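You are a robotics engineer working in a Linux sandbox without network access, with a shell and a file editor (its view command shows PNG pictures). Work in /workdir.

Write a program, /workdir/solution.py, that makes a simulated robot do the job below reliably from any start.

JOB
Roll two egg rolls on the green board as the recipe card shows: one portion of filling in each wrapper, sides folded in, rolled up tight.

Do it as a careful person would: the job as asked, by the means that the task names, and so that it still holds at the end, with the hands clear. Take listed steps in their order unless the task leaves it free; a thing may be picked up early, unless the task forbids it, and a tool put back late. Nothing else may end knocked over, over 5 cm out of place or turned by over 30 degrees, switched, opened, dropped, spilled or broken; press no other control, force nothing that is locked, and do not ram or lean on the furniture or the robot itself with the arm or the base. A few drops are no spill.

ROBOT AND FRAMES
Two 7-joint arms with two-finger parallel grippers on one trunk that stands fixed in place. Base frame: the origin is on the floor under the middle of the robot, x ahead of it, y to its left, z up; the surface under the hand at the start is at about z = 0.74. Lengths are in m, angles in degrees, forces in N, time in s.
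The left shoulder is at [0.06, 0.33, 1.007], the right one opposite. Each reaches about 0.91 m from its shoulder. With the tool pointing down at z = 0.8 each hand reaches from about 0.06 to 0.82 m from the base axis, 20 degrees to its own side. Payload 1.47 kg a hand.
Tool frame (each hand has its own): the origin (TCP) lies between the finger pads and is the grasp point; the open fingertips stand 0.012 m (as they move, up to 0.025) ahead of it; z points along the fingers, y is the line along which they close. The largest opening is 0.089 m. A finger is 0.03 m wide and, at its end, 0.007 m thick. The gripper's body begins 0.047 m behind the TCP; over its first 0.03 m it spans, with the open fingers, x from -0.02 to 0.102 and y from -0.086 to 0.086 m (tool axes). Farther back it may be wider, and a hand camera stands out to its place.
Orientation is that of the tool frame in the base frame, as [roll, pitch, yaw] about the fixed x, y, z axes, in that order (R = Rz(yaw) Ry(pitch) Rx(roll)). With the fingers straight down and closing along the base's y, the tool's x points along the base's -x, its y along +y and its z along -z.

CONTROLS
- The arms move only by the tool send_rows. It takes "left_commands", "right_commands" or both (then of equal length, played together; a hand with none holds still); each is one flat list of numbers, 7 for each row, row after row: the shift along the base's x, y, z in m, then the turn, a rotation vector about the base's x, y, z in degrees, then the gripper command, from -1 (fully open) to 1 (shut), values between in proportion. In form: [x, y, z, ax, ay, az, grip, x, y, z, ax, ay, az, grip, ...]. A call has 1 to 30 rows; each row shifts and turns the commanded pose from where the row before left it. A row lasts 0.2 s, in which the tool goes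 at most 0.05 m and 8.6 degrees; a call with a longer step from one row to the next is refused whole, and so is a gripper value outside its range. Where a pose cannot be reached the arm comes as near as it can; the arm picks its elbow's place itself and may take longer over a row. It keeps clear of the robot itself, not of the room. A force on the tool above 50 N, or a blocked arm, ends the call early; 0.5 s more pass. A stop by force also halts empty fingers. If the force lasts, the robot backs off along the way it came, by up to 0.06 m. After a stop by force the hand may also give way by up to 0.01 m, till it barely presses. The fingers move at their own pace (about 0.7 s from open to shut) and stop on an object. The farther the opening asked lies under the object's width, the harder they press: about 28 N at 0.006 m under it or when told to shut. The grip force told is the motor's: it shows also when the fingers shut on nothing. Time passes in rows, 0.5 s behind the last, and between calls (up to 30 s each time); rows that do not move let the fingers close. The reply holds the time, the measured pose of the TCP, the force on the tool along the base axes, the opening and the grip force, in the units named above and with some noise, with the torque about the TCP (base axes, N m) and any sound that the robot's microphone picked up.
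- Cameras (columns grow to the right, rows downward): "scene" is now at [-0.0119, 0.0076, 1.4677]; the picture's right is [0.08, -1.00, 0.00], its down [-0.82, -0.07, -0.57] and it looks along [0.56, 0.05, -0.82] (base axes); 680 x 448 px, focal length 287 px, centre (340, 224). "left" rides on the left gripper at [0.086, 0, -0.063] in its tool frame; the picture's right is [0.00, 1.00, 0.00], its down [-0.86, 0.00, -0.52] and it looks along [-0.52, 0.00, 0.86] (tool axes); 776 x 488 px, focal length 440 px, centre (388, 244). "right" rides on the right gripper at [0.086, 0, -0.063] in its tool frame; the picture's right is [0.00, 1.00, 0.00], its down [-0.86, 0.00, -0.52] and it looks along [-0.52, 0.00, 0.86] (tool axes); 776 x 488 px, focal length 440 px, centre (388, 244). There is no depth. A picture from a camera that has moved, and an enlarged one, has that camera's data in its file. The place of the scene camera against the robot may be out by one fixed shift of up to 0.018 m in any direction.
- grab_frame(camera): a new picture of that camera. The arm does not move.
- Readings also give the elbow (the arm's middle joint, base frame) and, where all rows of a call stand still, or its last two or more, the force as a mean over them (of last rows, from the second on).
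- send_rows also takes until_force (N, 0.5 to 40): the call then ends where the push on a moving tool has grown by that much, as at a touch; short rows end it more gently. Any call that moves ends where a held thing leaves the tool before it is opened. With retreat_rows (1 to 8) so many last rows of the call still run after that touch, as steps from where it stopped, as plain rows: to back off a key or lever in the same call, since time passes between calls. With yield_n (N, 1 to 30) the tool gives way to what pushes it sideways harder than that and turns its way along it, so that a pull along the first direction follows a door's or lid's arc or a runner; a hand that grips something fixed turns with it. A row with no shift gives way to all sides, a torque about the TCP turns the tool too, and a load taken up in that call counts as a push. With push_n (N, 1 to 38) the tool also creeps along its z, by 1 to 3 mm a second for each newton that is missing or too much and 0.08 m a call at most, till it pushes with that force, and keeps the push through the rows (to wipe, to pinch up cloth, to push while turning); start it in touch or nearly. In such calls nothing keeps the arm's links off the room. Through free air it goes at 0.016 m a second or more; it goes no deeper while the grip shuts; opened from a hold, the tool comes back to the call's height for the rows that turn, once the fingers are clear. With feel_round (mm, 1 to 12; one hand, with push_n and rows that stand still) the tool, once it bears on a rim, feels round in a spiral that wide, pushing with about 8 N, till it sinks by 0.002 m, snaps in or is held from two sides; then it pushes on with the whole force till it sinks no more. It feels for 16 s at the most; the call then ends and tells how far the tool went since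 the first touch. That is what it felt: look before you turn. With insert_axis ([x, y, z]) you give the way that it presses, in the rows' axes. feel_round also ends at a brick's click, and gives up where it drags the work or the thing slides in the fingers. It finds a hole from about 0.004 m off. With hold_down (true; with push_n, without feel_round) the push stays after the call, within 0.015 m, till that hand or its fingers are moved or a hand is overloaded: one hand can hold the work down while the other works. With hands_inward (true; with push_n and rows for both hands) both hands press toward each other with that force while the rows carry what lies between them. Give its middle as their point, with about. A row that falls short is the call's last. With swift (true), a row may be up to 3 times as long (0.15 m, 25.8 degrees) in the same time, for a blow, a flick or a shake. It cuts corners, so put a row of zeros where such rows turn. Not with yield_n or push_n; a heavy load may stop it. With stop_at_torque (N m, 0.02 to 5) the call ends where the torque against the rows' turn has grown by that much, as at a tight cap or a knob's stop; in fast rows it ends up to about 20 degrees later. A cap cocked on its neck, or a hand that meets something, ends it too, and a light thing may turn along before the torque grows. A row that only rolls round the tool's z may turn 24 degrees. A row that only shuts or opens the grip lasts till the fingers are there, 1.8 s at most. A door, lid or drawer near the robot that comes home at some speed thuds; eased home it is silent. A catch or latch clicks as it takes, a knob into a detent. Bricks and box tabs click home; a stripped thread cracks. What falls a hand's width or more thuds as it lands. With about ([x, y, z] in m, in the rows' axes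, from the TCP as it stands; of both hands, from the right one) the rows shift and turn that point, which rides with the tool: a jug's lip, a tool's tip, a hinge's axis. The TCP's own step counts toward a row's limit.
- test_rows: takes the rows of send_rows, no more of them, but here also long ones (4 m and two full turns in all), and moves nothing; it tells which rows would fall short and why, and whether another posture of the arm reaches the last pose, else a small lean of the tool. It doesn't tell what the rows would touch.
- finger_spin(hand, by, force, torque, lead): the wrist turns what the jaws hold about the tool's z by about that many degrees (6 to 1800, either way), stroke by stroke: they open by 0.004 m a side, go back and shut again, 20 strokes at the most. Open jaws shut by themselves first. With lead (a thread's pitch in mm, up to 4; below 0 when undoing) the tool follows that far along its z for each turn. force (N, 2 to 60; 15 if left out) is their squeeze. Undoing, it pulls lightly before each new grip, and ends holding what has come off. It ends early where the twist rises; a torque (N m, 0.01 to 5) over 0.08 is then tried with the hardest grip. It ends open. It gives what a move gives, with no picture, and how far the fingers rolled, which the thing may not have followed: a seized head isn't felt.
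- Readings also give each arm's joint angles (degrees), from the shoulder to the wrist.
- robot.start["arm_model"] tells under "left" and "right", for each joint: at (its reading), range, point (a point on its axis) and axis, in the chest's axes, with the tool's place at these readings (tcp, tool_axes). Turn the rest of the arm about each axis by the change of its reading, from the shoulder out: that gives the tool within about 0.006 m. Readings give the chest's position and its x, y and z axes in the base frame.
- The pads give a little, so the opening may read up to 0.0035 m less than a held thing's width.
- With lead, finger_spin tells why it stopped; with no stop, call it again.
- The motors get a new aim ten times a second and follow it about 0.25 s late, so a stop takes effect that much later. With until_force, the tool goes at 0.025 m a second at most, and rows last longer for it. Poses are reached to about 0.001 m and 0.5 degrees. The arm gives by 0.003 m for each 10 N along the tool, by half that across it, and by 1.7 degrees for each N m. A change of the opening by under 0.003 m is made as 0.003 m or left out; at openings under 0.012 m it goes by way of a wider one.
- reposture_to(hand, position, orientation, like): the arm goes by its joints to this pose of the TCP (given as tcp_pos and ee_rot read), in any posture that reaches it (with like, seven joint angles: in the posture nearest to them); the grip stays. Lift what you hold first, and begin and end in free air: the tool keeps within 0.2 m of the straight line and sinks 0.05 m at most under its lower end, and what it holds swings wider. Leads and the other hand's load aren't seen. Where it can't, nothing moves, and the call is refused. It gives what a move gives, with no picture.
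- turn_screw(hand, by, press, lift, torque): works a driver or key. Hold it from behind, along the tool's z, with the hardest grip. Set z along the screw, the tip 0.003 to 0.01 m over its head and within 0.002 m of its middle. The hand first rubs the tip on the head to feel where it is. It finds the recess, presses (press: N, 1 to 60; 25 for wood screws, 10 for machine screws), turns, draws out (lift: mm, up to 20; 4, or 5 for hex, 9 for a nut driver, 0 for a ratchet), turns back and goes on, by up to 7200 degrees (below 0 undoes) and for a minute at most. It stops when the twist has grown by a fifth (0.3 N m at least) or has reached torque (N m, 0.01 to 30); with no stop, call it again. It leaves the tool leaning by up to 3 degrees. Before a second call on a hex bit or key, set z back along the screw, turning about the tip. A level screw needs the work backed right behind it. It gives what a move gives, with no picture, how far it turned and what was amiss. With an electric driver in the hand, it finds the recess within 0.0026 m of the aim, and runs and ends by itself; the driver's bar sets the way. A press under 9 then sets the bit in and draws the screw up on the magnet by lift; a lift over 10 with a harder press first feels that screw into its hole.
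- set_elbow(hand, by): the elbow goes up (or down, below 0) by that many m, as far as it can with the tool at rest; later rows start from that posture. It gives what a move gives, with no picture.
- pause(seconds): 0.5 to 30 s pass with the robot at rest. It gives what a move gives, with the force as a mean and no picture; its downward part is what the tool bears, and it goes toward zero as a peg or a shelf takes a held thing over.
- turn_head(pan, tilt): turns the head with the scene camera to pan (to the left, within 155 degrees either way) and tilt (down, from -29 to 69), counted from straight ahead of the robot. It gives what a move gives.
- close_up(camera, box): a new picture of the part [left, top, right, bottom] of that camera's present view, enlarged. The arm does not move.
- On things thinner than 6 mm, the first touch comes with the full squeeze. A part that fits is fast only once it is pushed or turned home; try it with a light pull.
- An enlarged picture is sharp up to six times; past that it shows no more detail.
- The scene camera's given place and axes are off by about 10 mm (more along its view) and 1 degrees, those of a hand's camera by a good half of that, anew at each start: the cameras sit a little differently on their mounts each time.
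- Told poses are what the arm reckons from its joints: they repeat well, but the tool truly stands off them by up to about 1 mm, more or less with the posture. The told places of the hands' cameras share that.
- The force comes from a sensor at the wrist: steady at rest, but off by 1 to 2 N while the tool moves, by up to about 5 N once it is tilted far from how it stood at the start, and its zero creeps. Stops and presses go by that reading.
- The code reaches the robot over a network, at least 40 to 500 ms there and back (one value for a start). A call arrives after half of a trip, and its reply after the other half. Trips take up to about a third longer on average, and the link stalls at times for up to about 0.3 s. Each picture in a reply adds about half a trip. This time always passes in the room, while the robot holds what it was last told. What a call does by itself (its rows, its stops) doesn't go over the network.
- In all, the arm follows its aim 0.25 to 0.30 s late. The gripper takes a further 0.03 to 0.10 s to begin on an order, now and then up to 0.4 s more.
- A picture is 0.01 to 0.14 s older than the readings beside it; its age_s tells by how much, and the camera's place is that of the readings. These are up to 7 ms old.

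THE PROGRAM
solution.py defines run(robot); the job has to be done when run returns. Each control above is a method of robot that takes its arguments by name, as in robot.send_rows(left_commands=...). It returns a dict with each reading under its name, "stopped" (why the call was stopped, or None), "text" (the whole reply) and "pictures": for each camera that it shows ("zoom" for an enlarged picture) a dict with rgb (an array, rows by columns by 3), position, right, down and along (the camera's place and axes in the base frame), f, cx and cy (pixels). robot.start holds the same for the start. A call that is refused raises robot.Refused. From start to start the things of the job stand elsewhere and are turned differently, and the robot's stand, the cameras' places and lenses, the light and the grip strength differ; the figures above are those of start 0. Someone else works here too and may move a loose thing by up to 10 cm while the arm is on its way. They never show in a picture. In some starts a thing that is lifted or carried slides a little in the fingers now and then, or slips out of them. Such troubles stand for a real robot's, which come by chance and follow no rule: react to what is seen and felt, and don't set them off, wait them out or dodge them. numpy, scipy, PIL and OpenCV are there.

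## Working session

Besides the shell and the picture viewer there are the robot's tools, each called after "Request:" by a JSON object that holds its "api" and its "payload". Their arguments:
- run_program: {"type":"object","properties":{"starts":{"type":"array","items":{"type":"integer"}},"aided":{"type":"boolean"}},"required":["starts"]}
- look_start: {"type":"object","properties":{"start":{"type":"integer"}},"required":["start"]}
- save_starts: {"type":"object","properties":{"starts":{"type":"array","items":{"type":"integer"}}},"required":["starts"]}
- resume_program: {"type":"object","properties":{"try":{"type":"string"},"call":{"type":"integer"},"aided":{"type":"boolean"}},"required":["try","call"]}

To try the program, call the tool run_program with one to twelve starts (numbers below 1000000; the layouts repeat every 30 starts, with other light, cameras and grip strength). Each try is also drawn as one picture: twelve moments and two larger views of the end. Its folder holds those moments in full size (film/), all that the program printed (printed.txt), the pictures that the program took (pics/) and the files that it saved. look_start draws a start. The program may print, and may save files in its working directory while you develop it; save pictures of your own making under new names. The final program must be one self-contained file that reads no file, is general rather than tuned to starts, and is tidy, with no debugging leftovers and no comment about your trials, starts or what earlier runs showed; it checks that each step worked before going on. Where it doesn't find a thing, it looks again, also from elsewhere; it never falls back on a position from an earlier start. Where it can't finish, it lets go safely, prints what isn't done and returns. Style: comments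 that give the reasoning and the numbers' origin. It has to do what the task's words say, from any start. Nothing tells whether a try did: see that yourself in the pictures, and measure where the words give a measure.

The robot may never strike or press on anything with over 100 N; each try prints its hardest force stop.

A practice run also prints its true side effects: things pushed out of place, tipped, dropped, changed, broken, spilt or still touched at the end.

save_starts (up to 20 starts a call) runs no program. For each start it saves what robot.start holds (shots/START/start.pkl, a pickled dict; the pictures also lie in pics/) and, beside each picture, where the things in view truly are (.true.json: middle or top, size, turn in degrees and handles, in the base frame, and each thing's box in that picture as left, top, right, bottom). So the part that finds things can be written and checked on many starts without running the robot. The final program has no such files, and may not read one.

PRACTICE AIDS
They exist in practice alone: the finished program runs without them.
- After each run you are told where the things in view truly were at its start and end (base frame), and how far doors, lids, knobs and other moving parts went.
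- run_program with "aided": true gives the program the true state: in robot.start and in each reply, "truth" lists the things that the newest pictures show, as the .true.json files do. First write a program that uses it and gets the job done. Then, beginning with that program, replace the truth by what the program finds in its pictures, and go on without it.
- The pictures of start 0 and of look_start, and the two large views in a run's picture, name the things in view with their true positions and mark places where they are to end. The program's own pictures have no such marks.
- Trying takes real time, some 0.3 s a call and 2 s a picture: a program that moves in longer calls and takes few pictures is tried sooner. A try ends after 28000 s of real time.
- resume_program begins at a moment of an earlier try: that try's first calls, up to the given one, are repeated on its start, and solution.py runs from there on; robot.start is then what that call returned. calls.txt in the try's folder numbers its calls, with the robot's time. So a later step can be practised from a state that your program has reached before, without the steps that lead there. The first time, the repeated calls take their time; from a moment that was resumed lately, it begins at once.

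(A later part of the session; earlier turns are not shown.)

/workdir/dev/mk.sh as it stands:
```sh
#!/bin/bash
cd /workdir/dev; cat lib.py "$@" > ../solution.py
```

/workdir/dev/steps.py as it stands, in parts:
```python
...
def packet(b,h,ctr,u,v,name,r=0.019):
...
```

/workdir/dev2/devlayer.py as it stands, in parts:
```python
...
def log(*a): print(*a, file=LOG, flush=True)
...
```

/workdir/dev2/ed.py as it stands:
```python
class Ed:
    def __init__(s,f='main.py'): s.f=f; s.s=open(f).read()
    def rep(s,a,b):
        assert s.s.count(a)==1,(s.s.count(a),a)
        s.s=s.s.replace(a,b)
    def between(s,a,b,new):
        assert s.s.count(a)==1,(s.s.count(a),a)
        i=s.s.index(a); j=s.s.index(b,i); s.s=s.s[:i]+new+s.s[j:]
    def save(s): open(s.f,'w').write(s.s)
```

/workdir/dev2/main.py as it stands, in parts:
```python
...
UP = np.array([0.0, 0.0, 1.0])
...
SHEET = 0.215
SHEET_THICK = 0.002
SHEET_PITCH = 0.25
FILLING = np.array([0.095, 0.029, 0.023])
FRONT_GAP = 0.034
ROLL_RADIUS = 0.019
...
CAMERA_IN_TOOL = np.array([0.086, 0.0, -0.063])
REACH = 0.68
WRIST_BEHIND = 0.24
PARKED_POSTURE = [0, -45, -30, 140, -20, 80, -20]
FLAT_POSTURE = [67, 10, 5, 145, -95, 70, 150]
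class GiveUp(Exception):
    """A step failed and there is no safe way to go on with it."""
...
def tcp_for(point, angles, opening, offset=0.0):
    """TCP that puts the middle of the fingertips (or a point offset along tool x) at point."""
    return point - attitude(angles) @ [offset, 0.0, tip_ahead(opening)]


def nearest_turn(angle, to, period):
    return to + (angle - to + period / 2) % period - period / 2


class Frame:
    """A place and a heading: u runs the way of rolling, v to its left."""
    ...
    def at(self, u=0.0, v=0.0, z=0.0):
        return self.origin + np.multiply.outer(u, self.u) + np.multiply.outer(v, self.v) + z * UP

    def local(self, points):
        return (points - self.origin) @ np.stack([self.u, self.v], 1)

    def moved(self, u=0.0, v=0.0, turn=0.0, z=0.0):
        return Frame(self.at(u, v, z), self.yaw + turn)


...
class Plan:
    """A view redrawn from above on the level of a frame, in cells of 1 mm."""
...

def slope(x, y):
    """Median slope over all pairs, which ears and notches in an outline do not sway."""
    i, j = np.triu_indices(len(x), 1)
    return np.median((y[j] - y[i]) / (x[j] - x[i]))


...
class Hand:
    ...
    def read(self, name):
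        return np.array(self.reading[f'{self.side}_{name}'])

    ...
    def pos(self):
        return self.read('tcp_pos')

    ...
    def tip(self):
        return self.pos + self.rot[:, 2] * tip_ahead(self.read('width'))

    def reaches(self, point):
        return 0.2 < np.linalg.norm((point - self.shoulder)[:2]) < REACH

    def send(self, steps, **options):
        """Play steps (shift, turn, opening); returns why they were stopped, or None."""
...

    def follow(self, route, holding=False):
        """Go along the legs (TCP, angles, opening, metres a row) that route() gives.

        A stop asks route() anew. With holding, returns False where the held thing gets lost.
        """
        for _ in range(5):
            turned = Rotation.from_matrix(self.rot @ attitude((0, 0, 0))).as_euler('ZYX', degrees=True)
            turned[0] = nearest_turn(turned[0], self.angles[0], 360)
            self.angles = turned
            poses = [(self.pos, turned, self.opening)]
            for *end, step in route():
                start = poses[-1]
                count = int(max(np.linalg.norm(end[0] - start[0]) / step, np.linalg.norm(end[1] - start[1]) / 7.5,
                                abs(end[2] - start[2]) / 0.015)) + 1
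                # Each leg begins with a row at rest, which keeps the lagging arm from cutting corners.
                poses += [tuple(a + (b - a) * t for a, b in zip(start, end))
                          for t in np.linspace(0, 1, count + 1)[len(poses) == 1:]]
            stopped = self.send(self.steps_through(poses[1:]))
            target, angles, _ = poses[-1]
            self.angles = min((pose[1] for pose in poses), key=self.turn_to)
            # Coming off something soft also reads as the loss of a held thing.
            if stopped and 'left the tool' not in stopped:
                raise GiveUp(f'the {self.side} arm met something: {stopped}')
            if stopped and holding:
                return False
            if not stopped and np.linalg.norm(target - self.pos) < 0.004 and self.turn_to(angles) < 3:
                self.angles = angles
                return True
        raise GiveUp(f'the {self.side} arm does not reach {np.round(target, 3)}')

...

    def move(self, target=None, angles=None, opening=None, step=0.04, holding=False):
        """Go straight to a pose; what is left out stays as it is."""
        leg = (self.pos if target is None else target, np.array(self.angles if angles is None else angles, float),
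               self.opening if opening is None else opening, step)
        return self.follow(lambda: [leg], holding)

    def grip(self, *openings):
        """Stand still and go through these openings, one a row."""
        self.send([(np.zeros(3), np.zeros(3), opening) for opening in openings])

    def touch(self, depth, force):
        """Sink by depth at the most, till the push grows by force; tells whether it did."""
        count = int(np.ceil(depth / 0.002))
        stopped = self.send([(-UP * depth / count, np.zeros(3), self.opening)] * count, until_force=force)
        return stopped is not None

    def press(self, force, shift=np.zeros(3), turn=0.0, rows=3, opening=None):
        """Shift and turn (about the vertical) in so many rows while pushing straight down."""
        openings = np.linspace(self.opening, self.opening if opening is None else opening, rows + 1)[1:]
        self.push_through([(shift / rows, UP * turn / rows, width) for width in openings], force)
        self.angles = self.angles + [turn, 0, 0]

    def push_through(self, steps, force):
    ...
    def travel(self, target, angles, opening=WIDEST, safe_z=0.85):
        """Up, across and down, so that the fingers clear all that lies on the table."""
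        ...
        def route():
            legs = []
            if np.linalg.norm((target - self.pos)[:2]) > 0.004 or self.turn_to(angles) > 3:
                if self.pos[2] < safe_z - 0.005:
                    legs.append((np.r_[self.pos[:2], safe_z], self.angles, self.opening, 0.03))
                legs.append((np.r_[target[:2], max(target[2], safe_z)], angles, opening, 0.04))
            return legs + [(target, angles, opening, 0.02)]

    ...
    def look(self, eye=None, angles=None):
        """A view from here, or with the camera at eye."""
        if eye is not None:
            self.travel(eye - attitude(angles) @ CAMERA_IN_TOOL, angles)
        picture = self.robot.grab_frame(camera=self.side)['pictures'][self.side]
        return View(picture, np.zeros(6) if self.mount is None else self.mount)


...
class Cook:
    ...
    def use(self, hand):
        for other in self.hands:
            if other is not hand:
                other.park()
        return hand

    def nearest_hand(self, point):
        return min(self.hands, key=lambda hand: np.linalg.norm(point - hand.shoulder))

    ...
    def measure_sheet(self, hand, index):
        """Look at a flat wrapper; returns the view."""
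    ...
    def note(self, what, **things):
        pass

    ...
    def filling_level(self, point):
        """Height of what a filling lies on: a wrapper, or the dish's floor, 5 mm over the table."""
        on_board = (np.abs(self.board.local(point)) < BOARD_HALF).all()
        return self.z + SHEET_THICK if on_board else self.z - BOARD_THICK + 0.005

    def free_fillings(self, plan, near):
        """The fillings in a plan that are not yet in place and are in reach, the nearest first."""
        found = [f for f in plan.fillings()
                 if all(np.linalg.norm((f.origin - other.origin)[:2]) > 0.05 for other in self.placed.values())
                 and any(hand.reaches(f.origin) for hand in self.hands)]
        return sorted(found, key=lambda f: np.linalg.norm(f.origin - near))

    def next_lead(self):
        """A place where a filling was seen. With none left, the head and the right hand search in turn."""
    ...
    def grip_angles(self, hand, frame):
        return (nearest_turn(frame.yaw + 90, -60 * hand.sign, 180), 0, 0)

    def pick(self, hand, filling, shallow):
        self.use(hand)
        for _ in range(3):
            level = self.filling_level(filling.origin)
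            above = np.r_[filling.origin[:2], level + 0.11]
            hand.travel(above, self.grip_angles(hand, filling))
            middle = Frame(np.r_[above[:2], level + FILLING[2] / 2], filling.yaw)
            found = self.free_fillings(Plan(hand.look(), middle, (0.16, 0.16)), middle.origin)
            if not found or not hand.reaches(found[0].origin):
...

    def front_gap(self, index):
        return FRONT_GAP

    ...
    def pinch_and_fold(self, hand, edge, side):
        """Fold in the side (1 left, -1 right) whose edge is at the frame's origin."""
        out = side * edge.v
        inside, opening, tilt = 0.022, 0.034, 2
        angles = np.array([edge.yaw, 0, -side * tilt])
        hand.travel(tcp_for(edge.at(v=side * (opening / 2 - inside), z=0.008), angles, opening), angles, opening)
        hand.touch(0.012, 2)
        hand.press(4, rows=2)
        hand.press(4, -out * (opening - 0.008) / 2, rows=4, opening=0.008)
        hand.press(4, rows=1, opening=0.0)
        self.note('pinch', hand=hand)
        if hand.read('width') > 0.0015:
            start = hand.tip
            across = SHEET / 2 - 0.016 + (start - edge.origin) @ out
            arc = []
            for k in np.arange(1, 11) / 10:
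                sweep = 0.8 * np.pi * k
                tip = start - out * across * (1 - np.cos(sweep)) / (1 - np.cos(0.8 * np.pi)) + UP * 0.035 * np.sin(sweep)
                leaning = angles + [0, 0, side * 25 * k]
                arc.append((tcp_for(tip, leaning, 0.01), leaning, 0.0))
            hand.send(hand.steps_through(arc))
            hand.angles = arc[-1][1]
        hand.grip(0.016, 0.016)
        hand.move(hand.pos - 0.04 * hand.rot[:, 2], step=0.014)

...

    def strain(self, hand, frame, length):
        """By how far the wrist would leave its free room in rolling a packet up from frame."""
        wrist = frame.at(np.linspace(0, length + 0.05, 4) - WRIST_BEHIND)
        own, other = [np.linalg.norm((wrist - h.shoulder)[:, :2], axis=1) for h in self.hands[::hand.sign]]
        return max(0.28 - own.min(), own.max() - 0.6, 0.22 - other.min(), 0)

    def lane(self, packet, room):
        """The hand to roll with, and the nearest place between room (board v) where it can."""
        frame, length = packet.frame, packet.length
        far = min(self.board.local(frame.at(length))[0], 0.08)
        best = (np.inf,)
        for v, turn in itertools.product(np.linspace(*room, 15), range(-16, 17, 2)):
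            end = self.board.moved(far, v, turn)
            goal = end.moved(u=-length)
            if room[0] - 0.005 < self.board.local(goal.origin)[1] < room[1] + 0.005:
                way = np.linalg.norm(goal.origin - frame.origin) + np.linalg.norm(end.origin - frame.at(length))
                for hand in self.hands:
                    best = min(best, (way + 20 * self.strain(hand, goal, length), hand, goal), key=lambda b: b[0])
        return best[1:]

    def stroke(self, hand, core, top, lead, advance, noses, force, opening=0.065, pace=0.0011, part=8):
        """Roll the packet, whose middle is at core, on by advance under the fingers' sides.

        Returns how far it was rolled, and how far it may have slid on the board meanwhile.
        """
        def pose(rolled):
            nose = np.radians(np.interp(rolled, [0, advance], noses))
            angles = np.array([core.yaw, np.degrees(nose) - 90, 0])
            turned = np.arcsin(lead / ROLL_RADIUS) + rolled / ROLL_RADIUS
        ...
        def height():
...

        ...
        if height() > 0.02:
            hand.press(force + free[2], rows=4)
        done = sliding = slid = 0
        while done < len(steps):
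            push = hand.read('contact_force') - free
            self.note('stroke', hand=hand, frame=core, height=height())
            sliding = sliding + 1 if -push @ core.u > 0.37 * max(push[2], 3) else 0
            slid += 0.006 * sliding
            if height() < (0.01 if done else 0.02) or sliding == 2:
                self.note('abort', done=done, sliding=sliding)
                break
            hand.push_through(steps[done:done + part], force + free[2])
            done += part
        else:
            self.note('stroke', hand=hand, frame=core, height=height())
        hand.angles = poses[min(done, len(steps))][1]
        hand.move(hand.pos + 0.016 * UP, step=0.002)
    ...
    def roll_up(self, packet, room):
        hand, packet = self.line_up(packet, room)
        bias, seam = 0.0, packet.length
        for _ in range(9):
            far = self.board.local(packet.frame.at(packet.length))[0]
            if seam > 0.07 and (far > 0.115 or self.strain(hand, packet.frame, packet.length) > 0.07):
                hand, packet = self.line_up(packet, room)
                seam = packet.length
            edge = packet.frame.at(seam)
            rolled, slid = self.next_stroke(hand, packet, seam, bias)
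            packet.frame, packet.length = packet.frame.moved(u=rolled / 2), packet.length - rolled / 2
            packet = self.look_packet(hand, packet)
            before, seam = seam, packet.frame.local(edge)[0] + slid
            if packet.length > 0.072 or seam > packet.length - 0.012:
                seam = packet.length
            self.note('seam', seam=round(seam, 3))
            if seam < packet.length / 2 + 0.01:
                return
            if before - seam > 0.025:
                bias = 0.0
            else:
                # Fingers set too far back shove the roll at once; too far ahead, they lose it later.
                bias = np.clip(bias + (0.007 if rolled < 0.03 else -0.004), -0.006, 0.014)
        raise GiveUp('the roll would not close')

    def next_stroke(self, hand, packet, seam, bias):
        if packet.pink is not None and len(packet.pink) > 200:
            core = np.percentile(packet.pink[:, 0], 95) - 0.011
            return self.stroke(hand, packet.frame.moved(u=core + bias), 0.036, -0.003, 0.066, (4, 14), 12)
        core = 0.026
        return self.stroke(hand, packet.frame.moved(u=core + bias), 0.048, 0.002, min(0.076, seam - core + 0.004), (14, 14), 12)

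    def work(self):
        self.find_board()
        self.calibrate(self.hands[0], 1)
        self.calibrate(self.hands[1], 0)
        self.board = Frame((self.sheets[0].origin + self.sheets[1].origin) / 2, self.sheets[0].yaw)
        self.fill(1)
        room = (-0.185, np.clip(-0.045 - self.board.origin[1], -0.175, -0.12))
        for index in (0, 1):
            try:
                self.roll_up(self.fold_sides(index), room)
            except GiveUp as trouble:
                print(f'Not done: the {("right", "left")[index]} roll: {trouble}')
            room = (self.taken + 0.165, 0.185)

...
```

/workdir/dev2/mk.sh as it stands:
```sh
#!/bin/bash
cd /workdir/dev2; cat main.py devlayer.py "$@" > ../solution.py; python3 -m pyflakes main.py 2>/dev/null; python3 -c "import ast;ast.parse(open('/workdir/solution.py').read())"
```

```bash
cd /workdir/dev2; cp main.py main_v3.py; python3 - <<'E'
from ed import Ed
e=Ed()
e.rep("FRONT_GAP = 0.034","FRONT_GAP = 0.027")
e.rep("REACH = 0.68\n","REACH = 0.68\nNEAREST_X = 0.29\n")
# follow: no holding
e.between("    def follow(self, route, holding=False):","        for _ in range(5):",'''    def follow(self, route):
        """Go along the legs (TCP, angles, opening, metres a row) that route() gives; a stop asks it anew."""
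''')
e.rep('''            if stopped and holding:
                return False
''','')
e.rep('''                self.angles = angles
                return True
        raise GiveUp(f'the {self.side} arm does not''','''                self.angles = angles
                return
        raise GiveUp(f'the {self.side} arm does not''')
e.rep("step=0.04, holding=False):","step=0.04):")
e.rep("        return self.follow(lambda: [leg], holding)","        self.follow(lambda: [leg])")
e.between("    def touch(self, depth, force):","    def press(self",'''    def touch(self, depth, force):
        """Sink by depth at the most, till the push grows by force; tells whether it did."""
        floor = self.pos[2] - depth
        for _ in range(3):
            depth = self.pos[2] - floor
            count = max(int(np.ceil(depth / 0.002)), 1)
            stopped = self.send([(-UP * depth / count, np.zeros(3), self.opening)] * count, until_force=force)
            if not stopped or 'left the tool' not in stopped:
                break
        return stopped is not None

''')
e.between("    def pick(self, hand, filling, shallow):","    def front_gap(self",'''    def hover(self, hand, filling):
        """Go over the filling nearest to this one's place; returns it as seen from there, or None."""
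        self.use(hand)
        for _ in range(3):
            level = self.filling_level(filling.origin)
            above = np.r_[filling.origin[:2], level + 0.11]
            hand.travel(above, self.grip_angles(hand, filling))
            middle = Frame(np.r_[above[:2], level + FILLING[2] / 2], filling.yaw)
            found = self.free_fillings(Plan(hand.look(), middle, (0.16, 0.16)), middle.origin)
            if not found:
                break
            filling = found[0]
            self.note('filling', frame=filling)
            if np.linalg.norm(filling.origin - middle.origin) < 0.03:
                return filling
            if not hand.reaches(filling.origin):
                self.leads.insert(0, filling)
                break
        return None

    def grasp(self, hand, filling):
        """Take the filling across its middle; tells whether the fingers feel it."""
        level, angles = self.filling_level(filling.origin), self.grip_angles(hand, filling)
        hand.move(tcp_for(filling.at(z=0.025), angles, 0.048), angles, 0.048)
        if hand.touch(hand.tip[2] - level - 0.004, 1.5):
            if hand.tip[2] > level + 0.012:
                return False
            hand.move(hand.pos + 0.002 * UP)
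        # The jaws press with 20 N once they are held back by 1 mm, and a filling is soft. So they
        # close by 0.6 mm a time till they feel it, each time from 6 mm wider, as they make no
        # step under 3 mm. The force is read when they have settled.
        hand.grip(0.037)
        for opening in np.arange(0.0266, 0.021, -0.0006):
            hand.grip(opening + 0.0062, opening + 0.0031, opening)
            hand.grip(opening, opening)
            if hand.read('grasp_force') > (1.2 if opening > 0.0263 else 0.6):
                self.note('grip', hand=hand)
                return True
        hand.grip(0.045)
        return False

    def carry(self, hand, filling, goal):
        """Take the filling to goal. It goes low, so that a slip does no harm; the next look shows one."""
        if self.grasp(hand, filling):
            over_floor = hand.tip[2] - self.filling_level(hand.tip)
            angles = np.array(self.grip_angles(hand, goal))
            down = tcp_for(goal.at(z=SHEET_THICK + over_floor + 0.0005), angles, hand.opening)
            high = down[2] + 0.032
            hand.follow(lambda: [(np.r_[hand.pos[:2], high], hand.angles, hand.opening, 0.015),
                                 (np.r_[down[:2], high], angles, hand.opening, 0.025)])
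            hand.touch(hand.pos[2] - down[2], 2.5)
            hand.grip(0.032, 0.038, 0.045)
        hand.move(hand.pos + 0.06 * UP, step=0.02)

    def fill(self, index):
        """See to it that one filling lies across the wrapper near its front; returns the last view."""
        self.placed.pop(index, None)
        for _ in range(12):
            viewer = self.nearest_hand(self.sheets[index].origin)
            view = self.measure_sheet(viewer, index)
            sheet = self.sheets[index]
            goal = sheet.moved(u=self.front_gap(index) - SHEET / 2)
            plan = Plan(view, sheet.moved(z=SHEET_THICK + FILLING[2] / 2), (0.2, 0.2))
            lying = [f for f in self.free_fillings(plan, goal.origin) if on_sheet(sheet, f)]
            if lying:
                off, skew = goal.local(lying[0].origin), nearest_turn(lying[0].yaw - goal.yaw, 0, 180)
                self.note('placed', frame=lying[0], off=off, skew=skew)
                if abs(off[0]) < 0.003 and abs(off[1]) < 0.004 and abs(skew) < 3:
                    self.placed[index] = lying[0]
                    self.leads = [f for f in self.leads if not on_sheet(sheet, f)]
                    return view
            self.leads = lying + [f for f in self.leads if not on_sheet(sheet, f)]
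            self.fetch(goal, viewer)
        raise GiveUp('the filling would not stay in its place')

    def fetch(self, goal, viewer):
        """Follow the leads to a filling and carry it to goal, by way of the other wrapper if need be."""
        for _ in range(8):
            lead = self.next_lead()
            hand = min((hand for hand in self.hands if hand.reaches(lead.origin)),
                       key=lambda hand: (not hand.reaches(goal.origin), hand is not viewer))
            filling = self.hover(hand, lead)
            if filling is None:
                continue
            # Should the carry fail, the filling is most likely still here.
            self.leads.insert(0, filling)
            if hand.reaches(goal.origin):
                self.carry(hand, filling, goal)
                return
            if self.placed:
                break
            # Only the other hand reaches the goal: set the filling down where both do.
            relay = goal.moved(v=hand.sign * SHEET_PITCH)
            self.carry(hand, filling, relay)
            self.leads.insert(0, relay)
        raise GiveUp('no filling can be brought to the wrapper')

''')
e.rep("def slope(x, y):",'''def on_sheet(sheet, filling):
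    return np.abs(sheet.local(filling.origin)).max() < SHEET / 2 + 0.02


def slope(x, y):''')
e.rep("across = SHEET / 2 - 0.016 +","across = SHEET / 2 - self.flap_end() +")
e.rep("    def front_gap(self, index):","    def flap_end(self):\n        return 0.022\n\n    def front_gap(self, index):")
e.between("    def strain(self","    def stroke(self",'''    def strain(self, hand, frame, length):
        """By how far the wrist would leave its free room in rolling a packet up from frame."""
        wrist = frame.at(np.linspace(0, length + 0.05, 4) - WRIST_BEHIND)
        own, other = [np.linalg.norm((wrist - h.shoulder)[:, :2], axis=1) for h in self.hands[::hand.sign]]
        return max(0.28 - own.min(), own.max() - 0.6, 0.22 - other.min(), 3 * (NEAREST_X - frame.origin[0]), 0)

    def lane(self, packet, room):
        """The hand to roll with, and the nearest place between room (board v) where it can."""
        frame, length = packet.frame, packet.length
        present = min(self.board.local(frame.at(length))[0], 0.08)
        best = (np.inf,)
        for far, v, turn in itertools.product((present, 0.08, 0.095, 0.11, 0.12), np.linspace(*room, 15), range(-16, 17, 2)):
            end = self.board.moved(far, v, turn)
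            goal = end.moved(u=-length)
            if room[0] - 0.005 < self.board.local(goal.origin)[1] < room[1] + 0.005:
                way = np.linalg.norm(goal.origin - frame.origin) + np.linalg.norm(end.origin - frame.at(length))
                for hand in self.hands:
                    cost = way + 20 * self.strain(hand, goal, length) + 10 * max(far - 0.08, 0)
                    best = min(best, (cost, hand, goal), key=lambda b: b[0])
        return best[1:]

''')
e.rep('''            if height() < (0.01 if done else 0.02) or sliding == 2:''','''            stuck = core.local(poses[done][0])[0] - core.local(hand.pos)[0] > 0.012
            if height() < (0.01 if done else 0.02) or sliding == 2 or stuck:''')
e.rep("if seam > 0.07 and (far > 0.115 or","if 0.07 < seam < 0.185 and (far > 0.105 or")
e.rep("if seam < packet.length / 2 + 0.01:","if seam < packet.length / 2 + 0.014:")
e.between("    def next_stroke(self","    def work(self",'''    def next_stroke(self, hand, packet, seam, bias):
        if packet.pink is not None and len(packet.pink) > 200 and packet.length > 0.185:
            core = np.percentile(packet.pink[:, 0], 95) - 0.011
            return self.stroke(hand, packet.frame.moved(u=core + bias), 0.036, -0.002, 0.064, (4, 15), 12)
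        core, noses = (0.029, self.second_noses()) if packet.length > 0.125 else (0.025, (8, 14))
        advance = min(0.076, seam - core + 0.004)
        return self.stroke(hand, packet.frame.moved(u=core + bias), 0.048, 0.002, advance, noses, 12)

    def second_noses(self):
        return 16, 16

''')
e.save()
E
cat > x_c.py <<'E'
class X(DevCook):
    def __init__(s, robot):
        super().__init__(robot)
        rng = np.random.default_rng(int(np.array(robot.start['pictures']['scene']['rgb']).sum()) + 5)
        g, n = rng.permutation(2), rng.permutation(3)
        s.P = [dict(flap=[.018, .023][g[i]], nose=[11, 16, 21][n[i]]) for i in range(2)]
    def flap_end(s): return s.P[s.index]['flap']
    def second_noses(s): return (s.p['nose'],) * 2
    def roll_up(s, packet, room):
        s.p = s.P[s.index]; s.strokes = 0; log('PARAMS', s.p)
        return super().roll_up(packet, room)
    def next_stroke(s, *a):
        s.strokes += 1
        if s.strokes > 6: raise GiveUp('stroke limit')
        return super().next_stroke(*a)
COOK = X
E
./mk.sh x_c.py; python3 undef.py main.py; python3 - <<'E'
import sys,time; sys.path.insert(0,'/workdir/dev2')
from main import *
class H: pass
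c=Cook.__new__(Cook); c.hands=[]
for s in (1,-1):
    h=H(); h.sign=s; h.shoulder=np.array([0.06,0.33*s,1.007]); h.side='lr'[s<0]; c.hands.append(h)
for (x,y,yaw) in [(0.388,0.12,0),(0.388,0.03,10),(0.388,0.22,-10),(0.42,0.03,-1),(0.61,0.2,8)]:
    c.board=Frame([x,y,0.752],yaw)
    for v,room in ((-0.125,(-0.185,np.clip(-0.045-y,-0.175,-0.12))),(0.125,(0.0,0.185))):
        p=H(); p.frame=c.board.moved(-0.1075,v); p.length=0.215
        t=time.time(); h,g=c.lane(p,room); print((x,y,yaw),v,h.side,c.board.local(g.at(0.215)).round(3),g.origin.round(3),g.yaw-yaw,round(c.strain(h,g,0.215),3),round(time.time()-t,2))
E
```

```text
undefined set()
attrs set()
unused {'run', '_', '__init__'}
(0.388, 0.12, 0) -0.125 l [ 0.12  -0.168] [ 0.293 -0.04   0.752] -2.0 0 0.08
(0.388, 0.12, 0) 0.125 r [0.11  0.106] [0.291 0.166 0.752] 16.0 0 0.13
(0.388, 0.03, 10) -0.125 l [ 0.095 -0.152] [ 0.293 -0.104  0.752] -10.0 0 0.11
(0.388, 0.03, 10) 0.125 l [0.12  0.132] [0.29  0.087 0.752] 16.0 0.0 0.12
(0.388, 0.22, -10) -0.125 r [ 0.12  -0.185] [0.265 0.069 0.752] -4.0 0.074 0.08
(0.388, 0.22, -10) 0.125 l [0.08  0.119] [0.294 0.417 0.752] -16.0 0.098 0.12
(0.42, 0.03, -1) -0.125 l [ 0.08  -0.176] [ 0.291 -0.084  0.752] -16.0 0 0.11
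(0.42, 0.03, -1) 0.125 r [0.08  0.145] [0.29  0.14  0.752] 10.0 0 0.12
(0.61, 0.2, 8) -0.125 l [ 0.08  -0.178] [0.5   0.013 0.752] -2.0 0 0.07
(0.61, 0.2, 8) 0.125 l [0.08  0.106] [0.478 0.228 0.752] 16.0 0 0.12
```

```bash
cd /workdir/dev2; python3 - <<'E'
from ed import Ed
e=Ed()
e.rep('''        if self.strain(hand, goal, packet.length) > 0.06:
            raise GiveUp('there is no room on the board where a hand can roll it')
''','')
e.rep("if 0.07 < seam < 0.185 and (far > 0.105 or","if seam > 0.07 and (far > (0.13 if seam > 0.185 else 0.105) or")
e.save()
E
./mk.sh x_c.py
```

```text
(no output)
```

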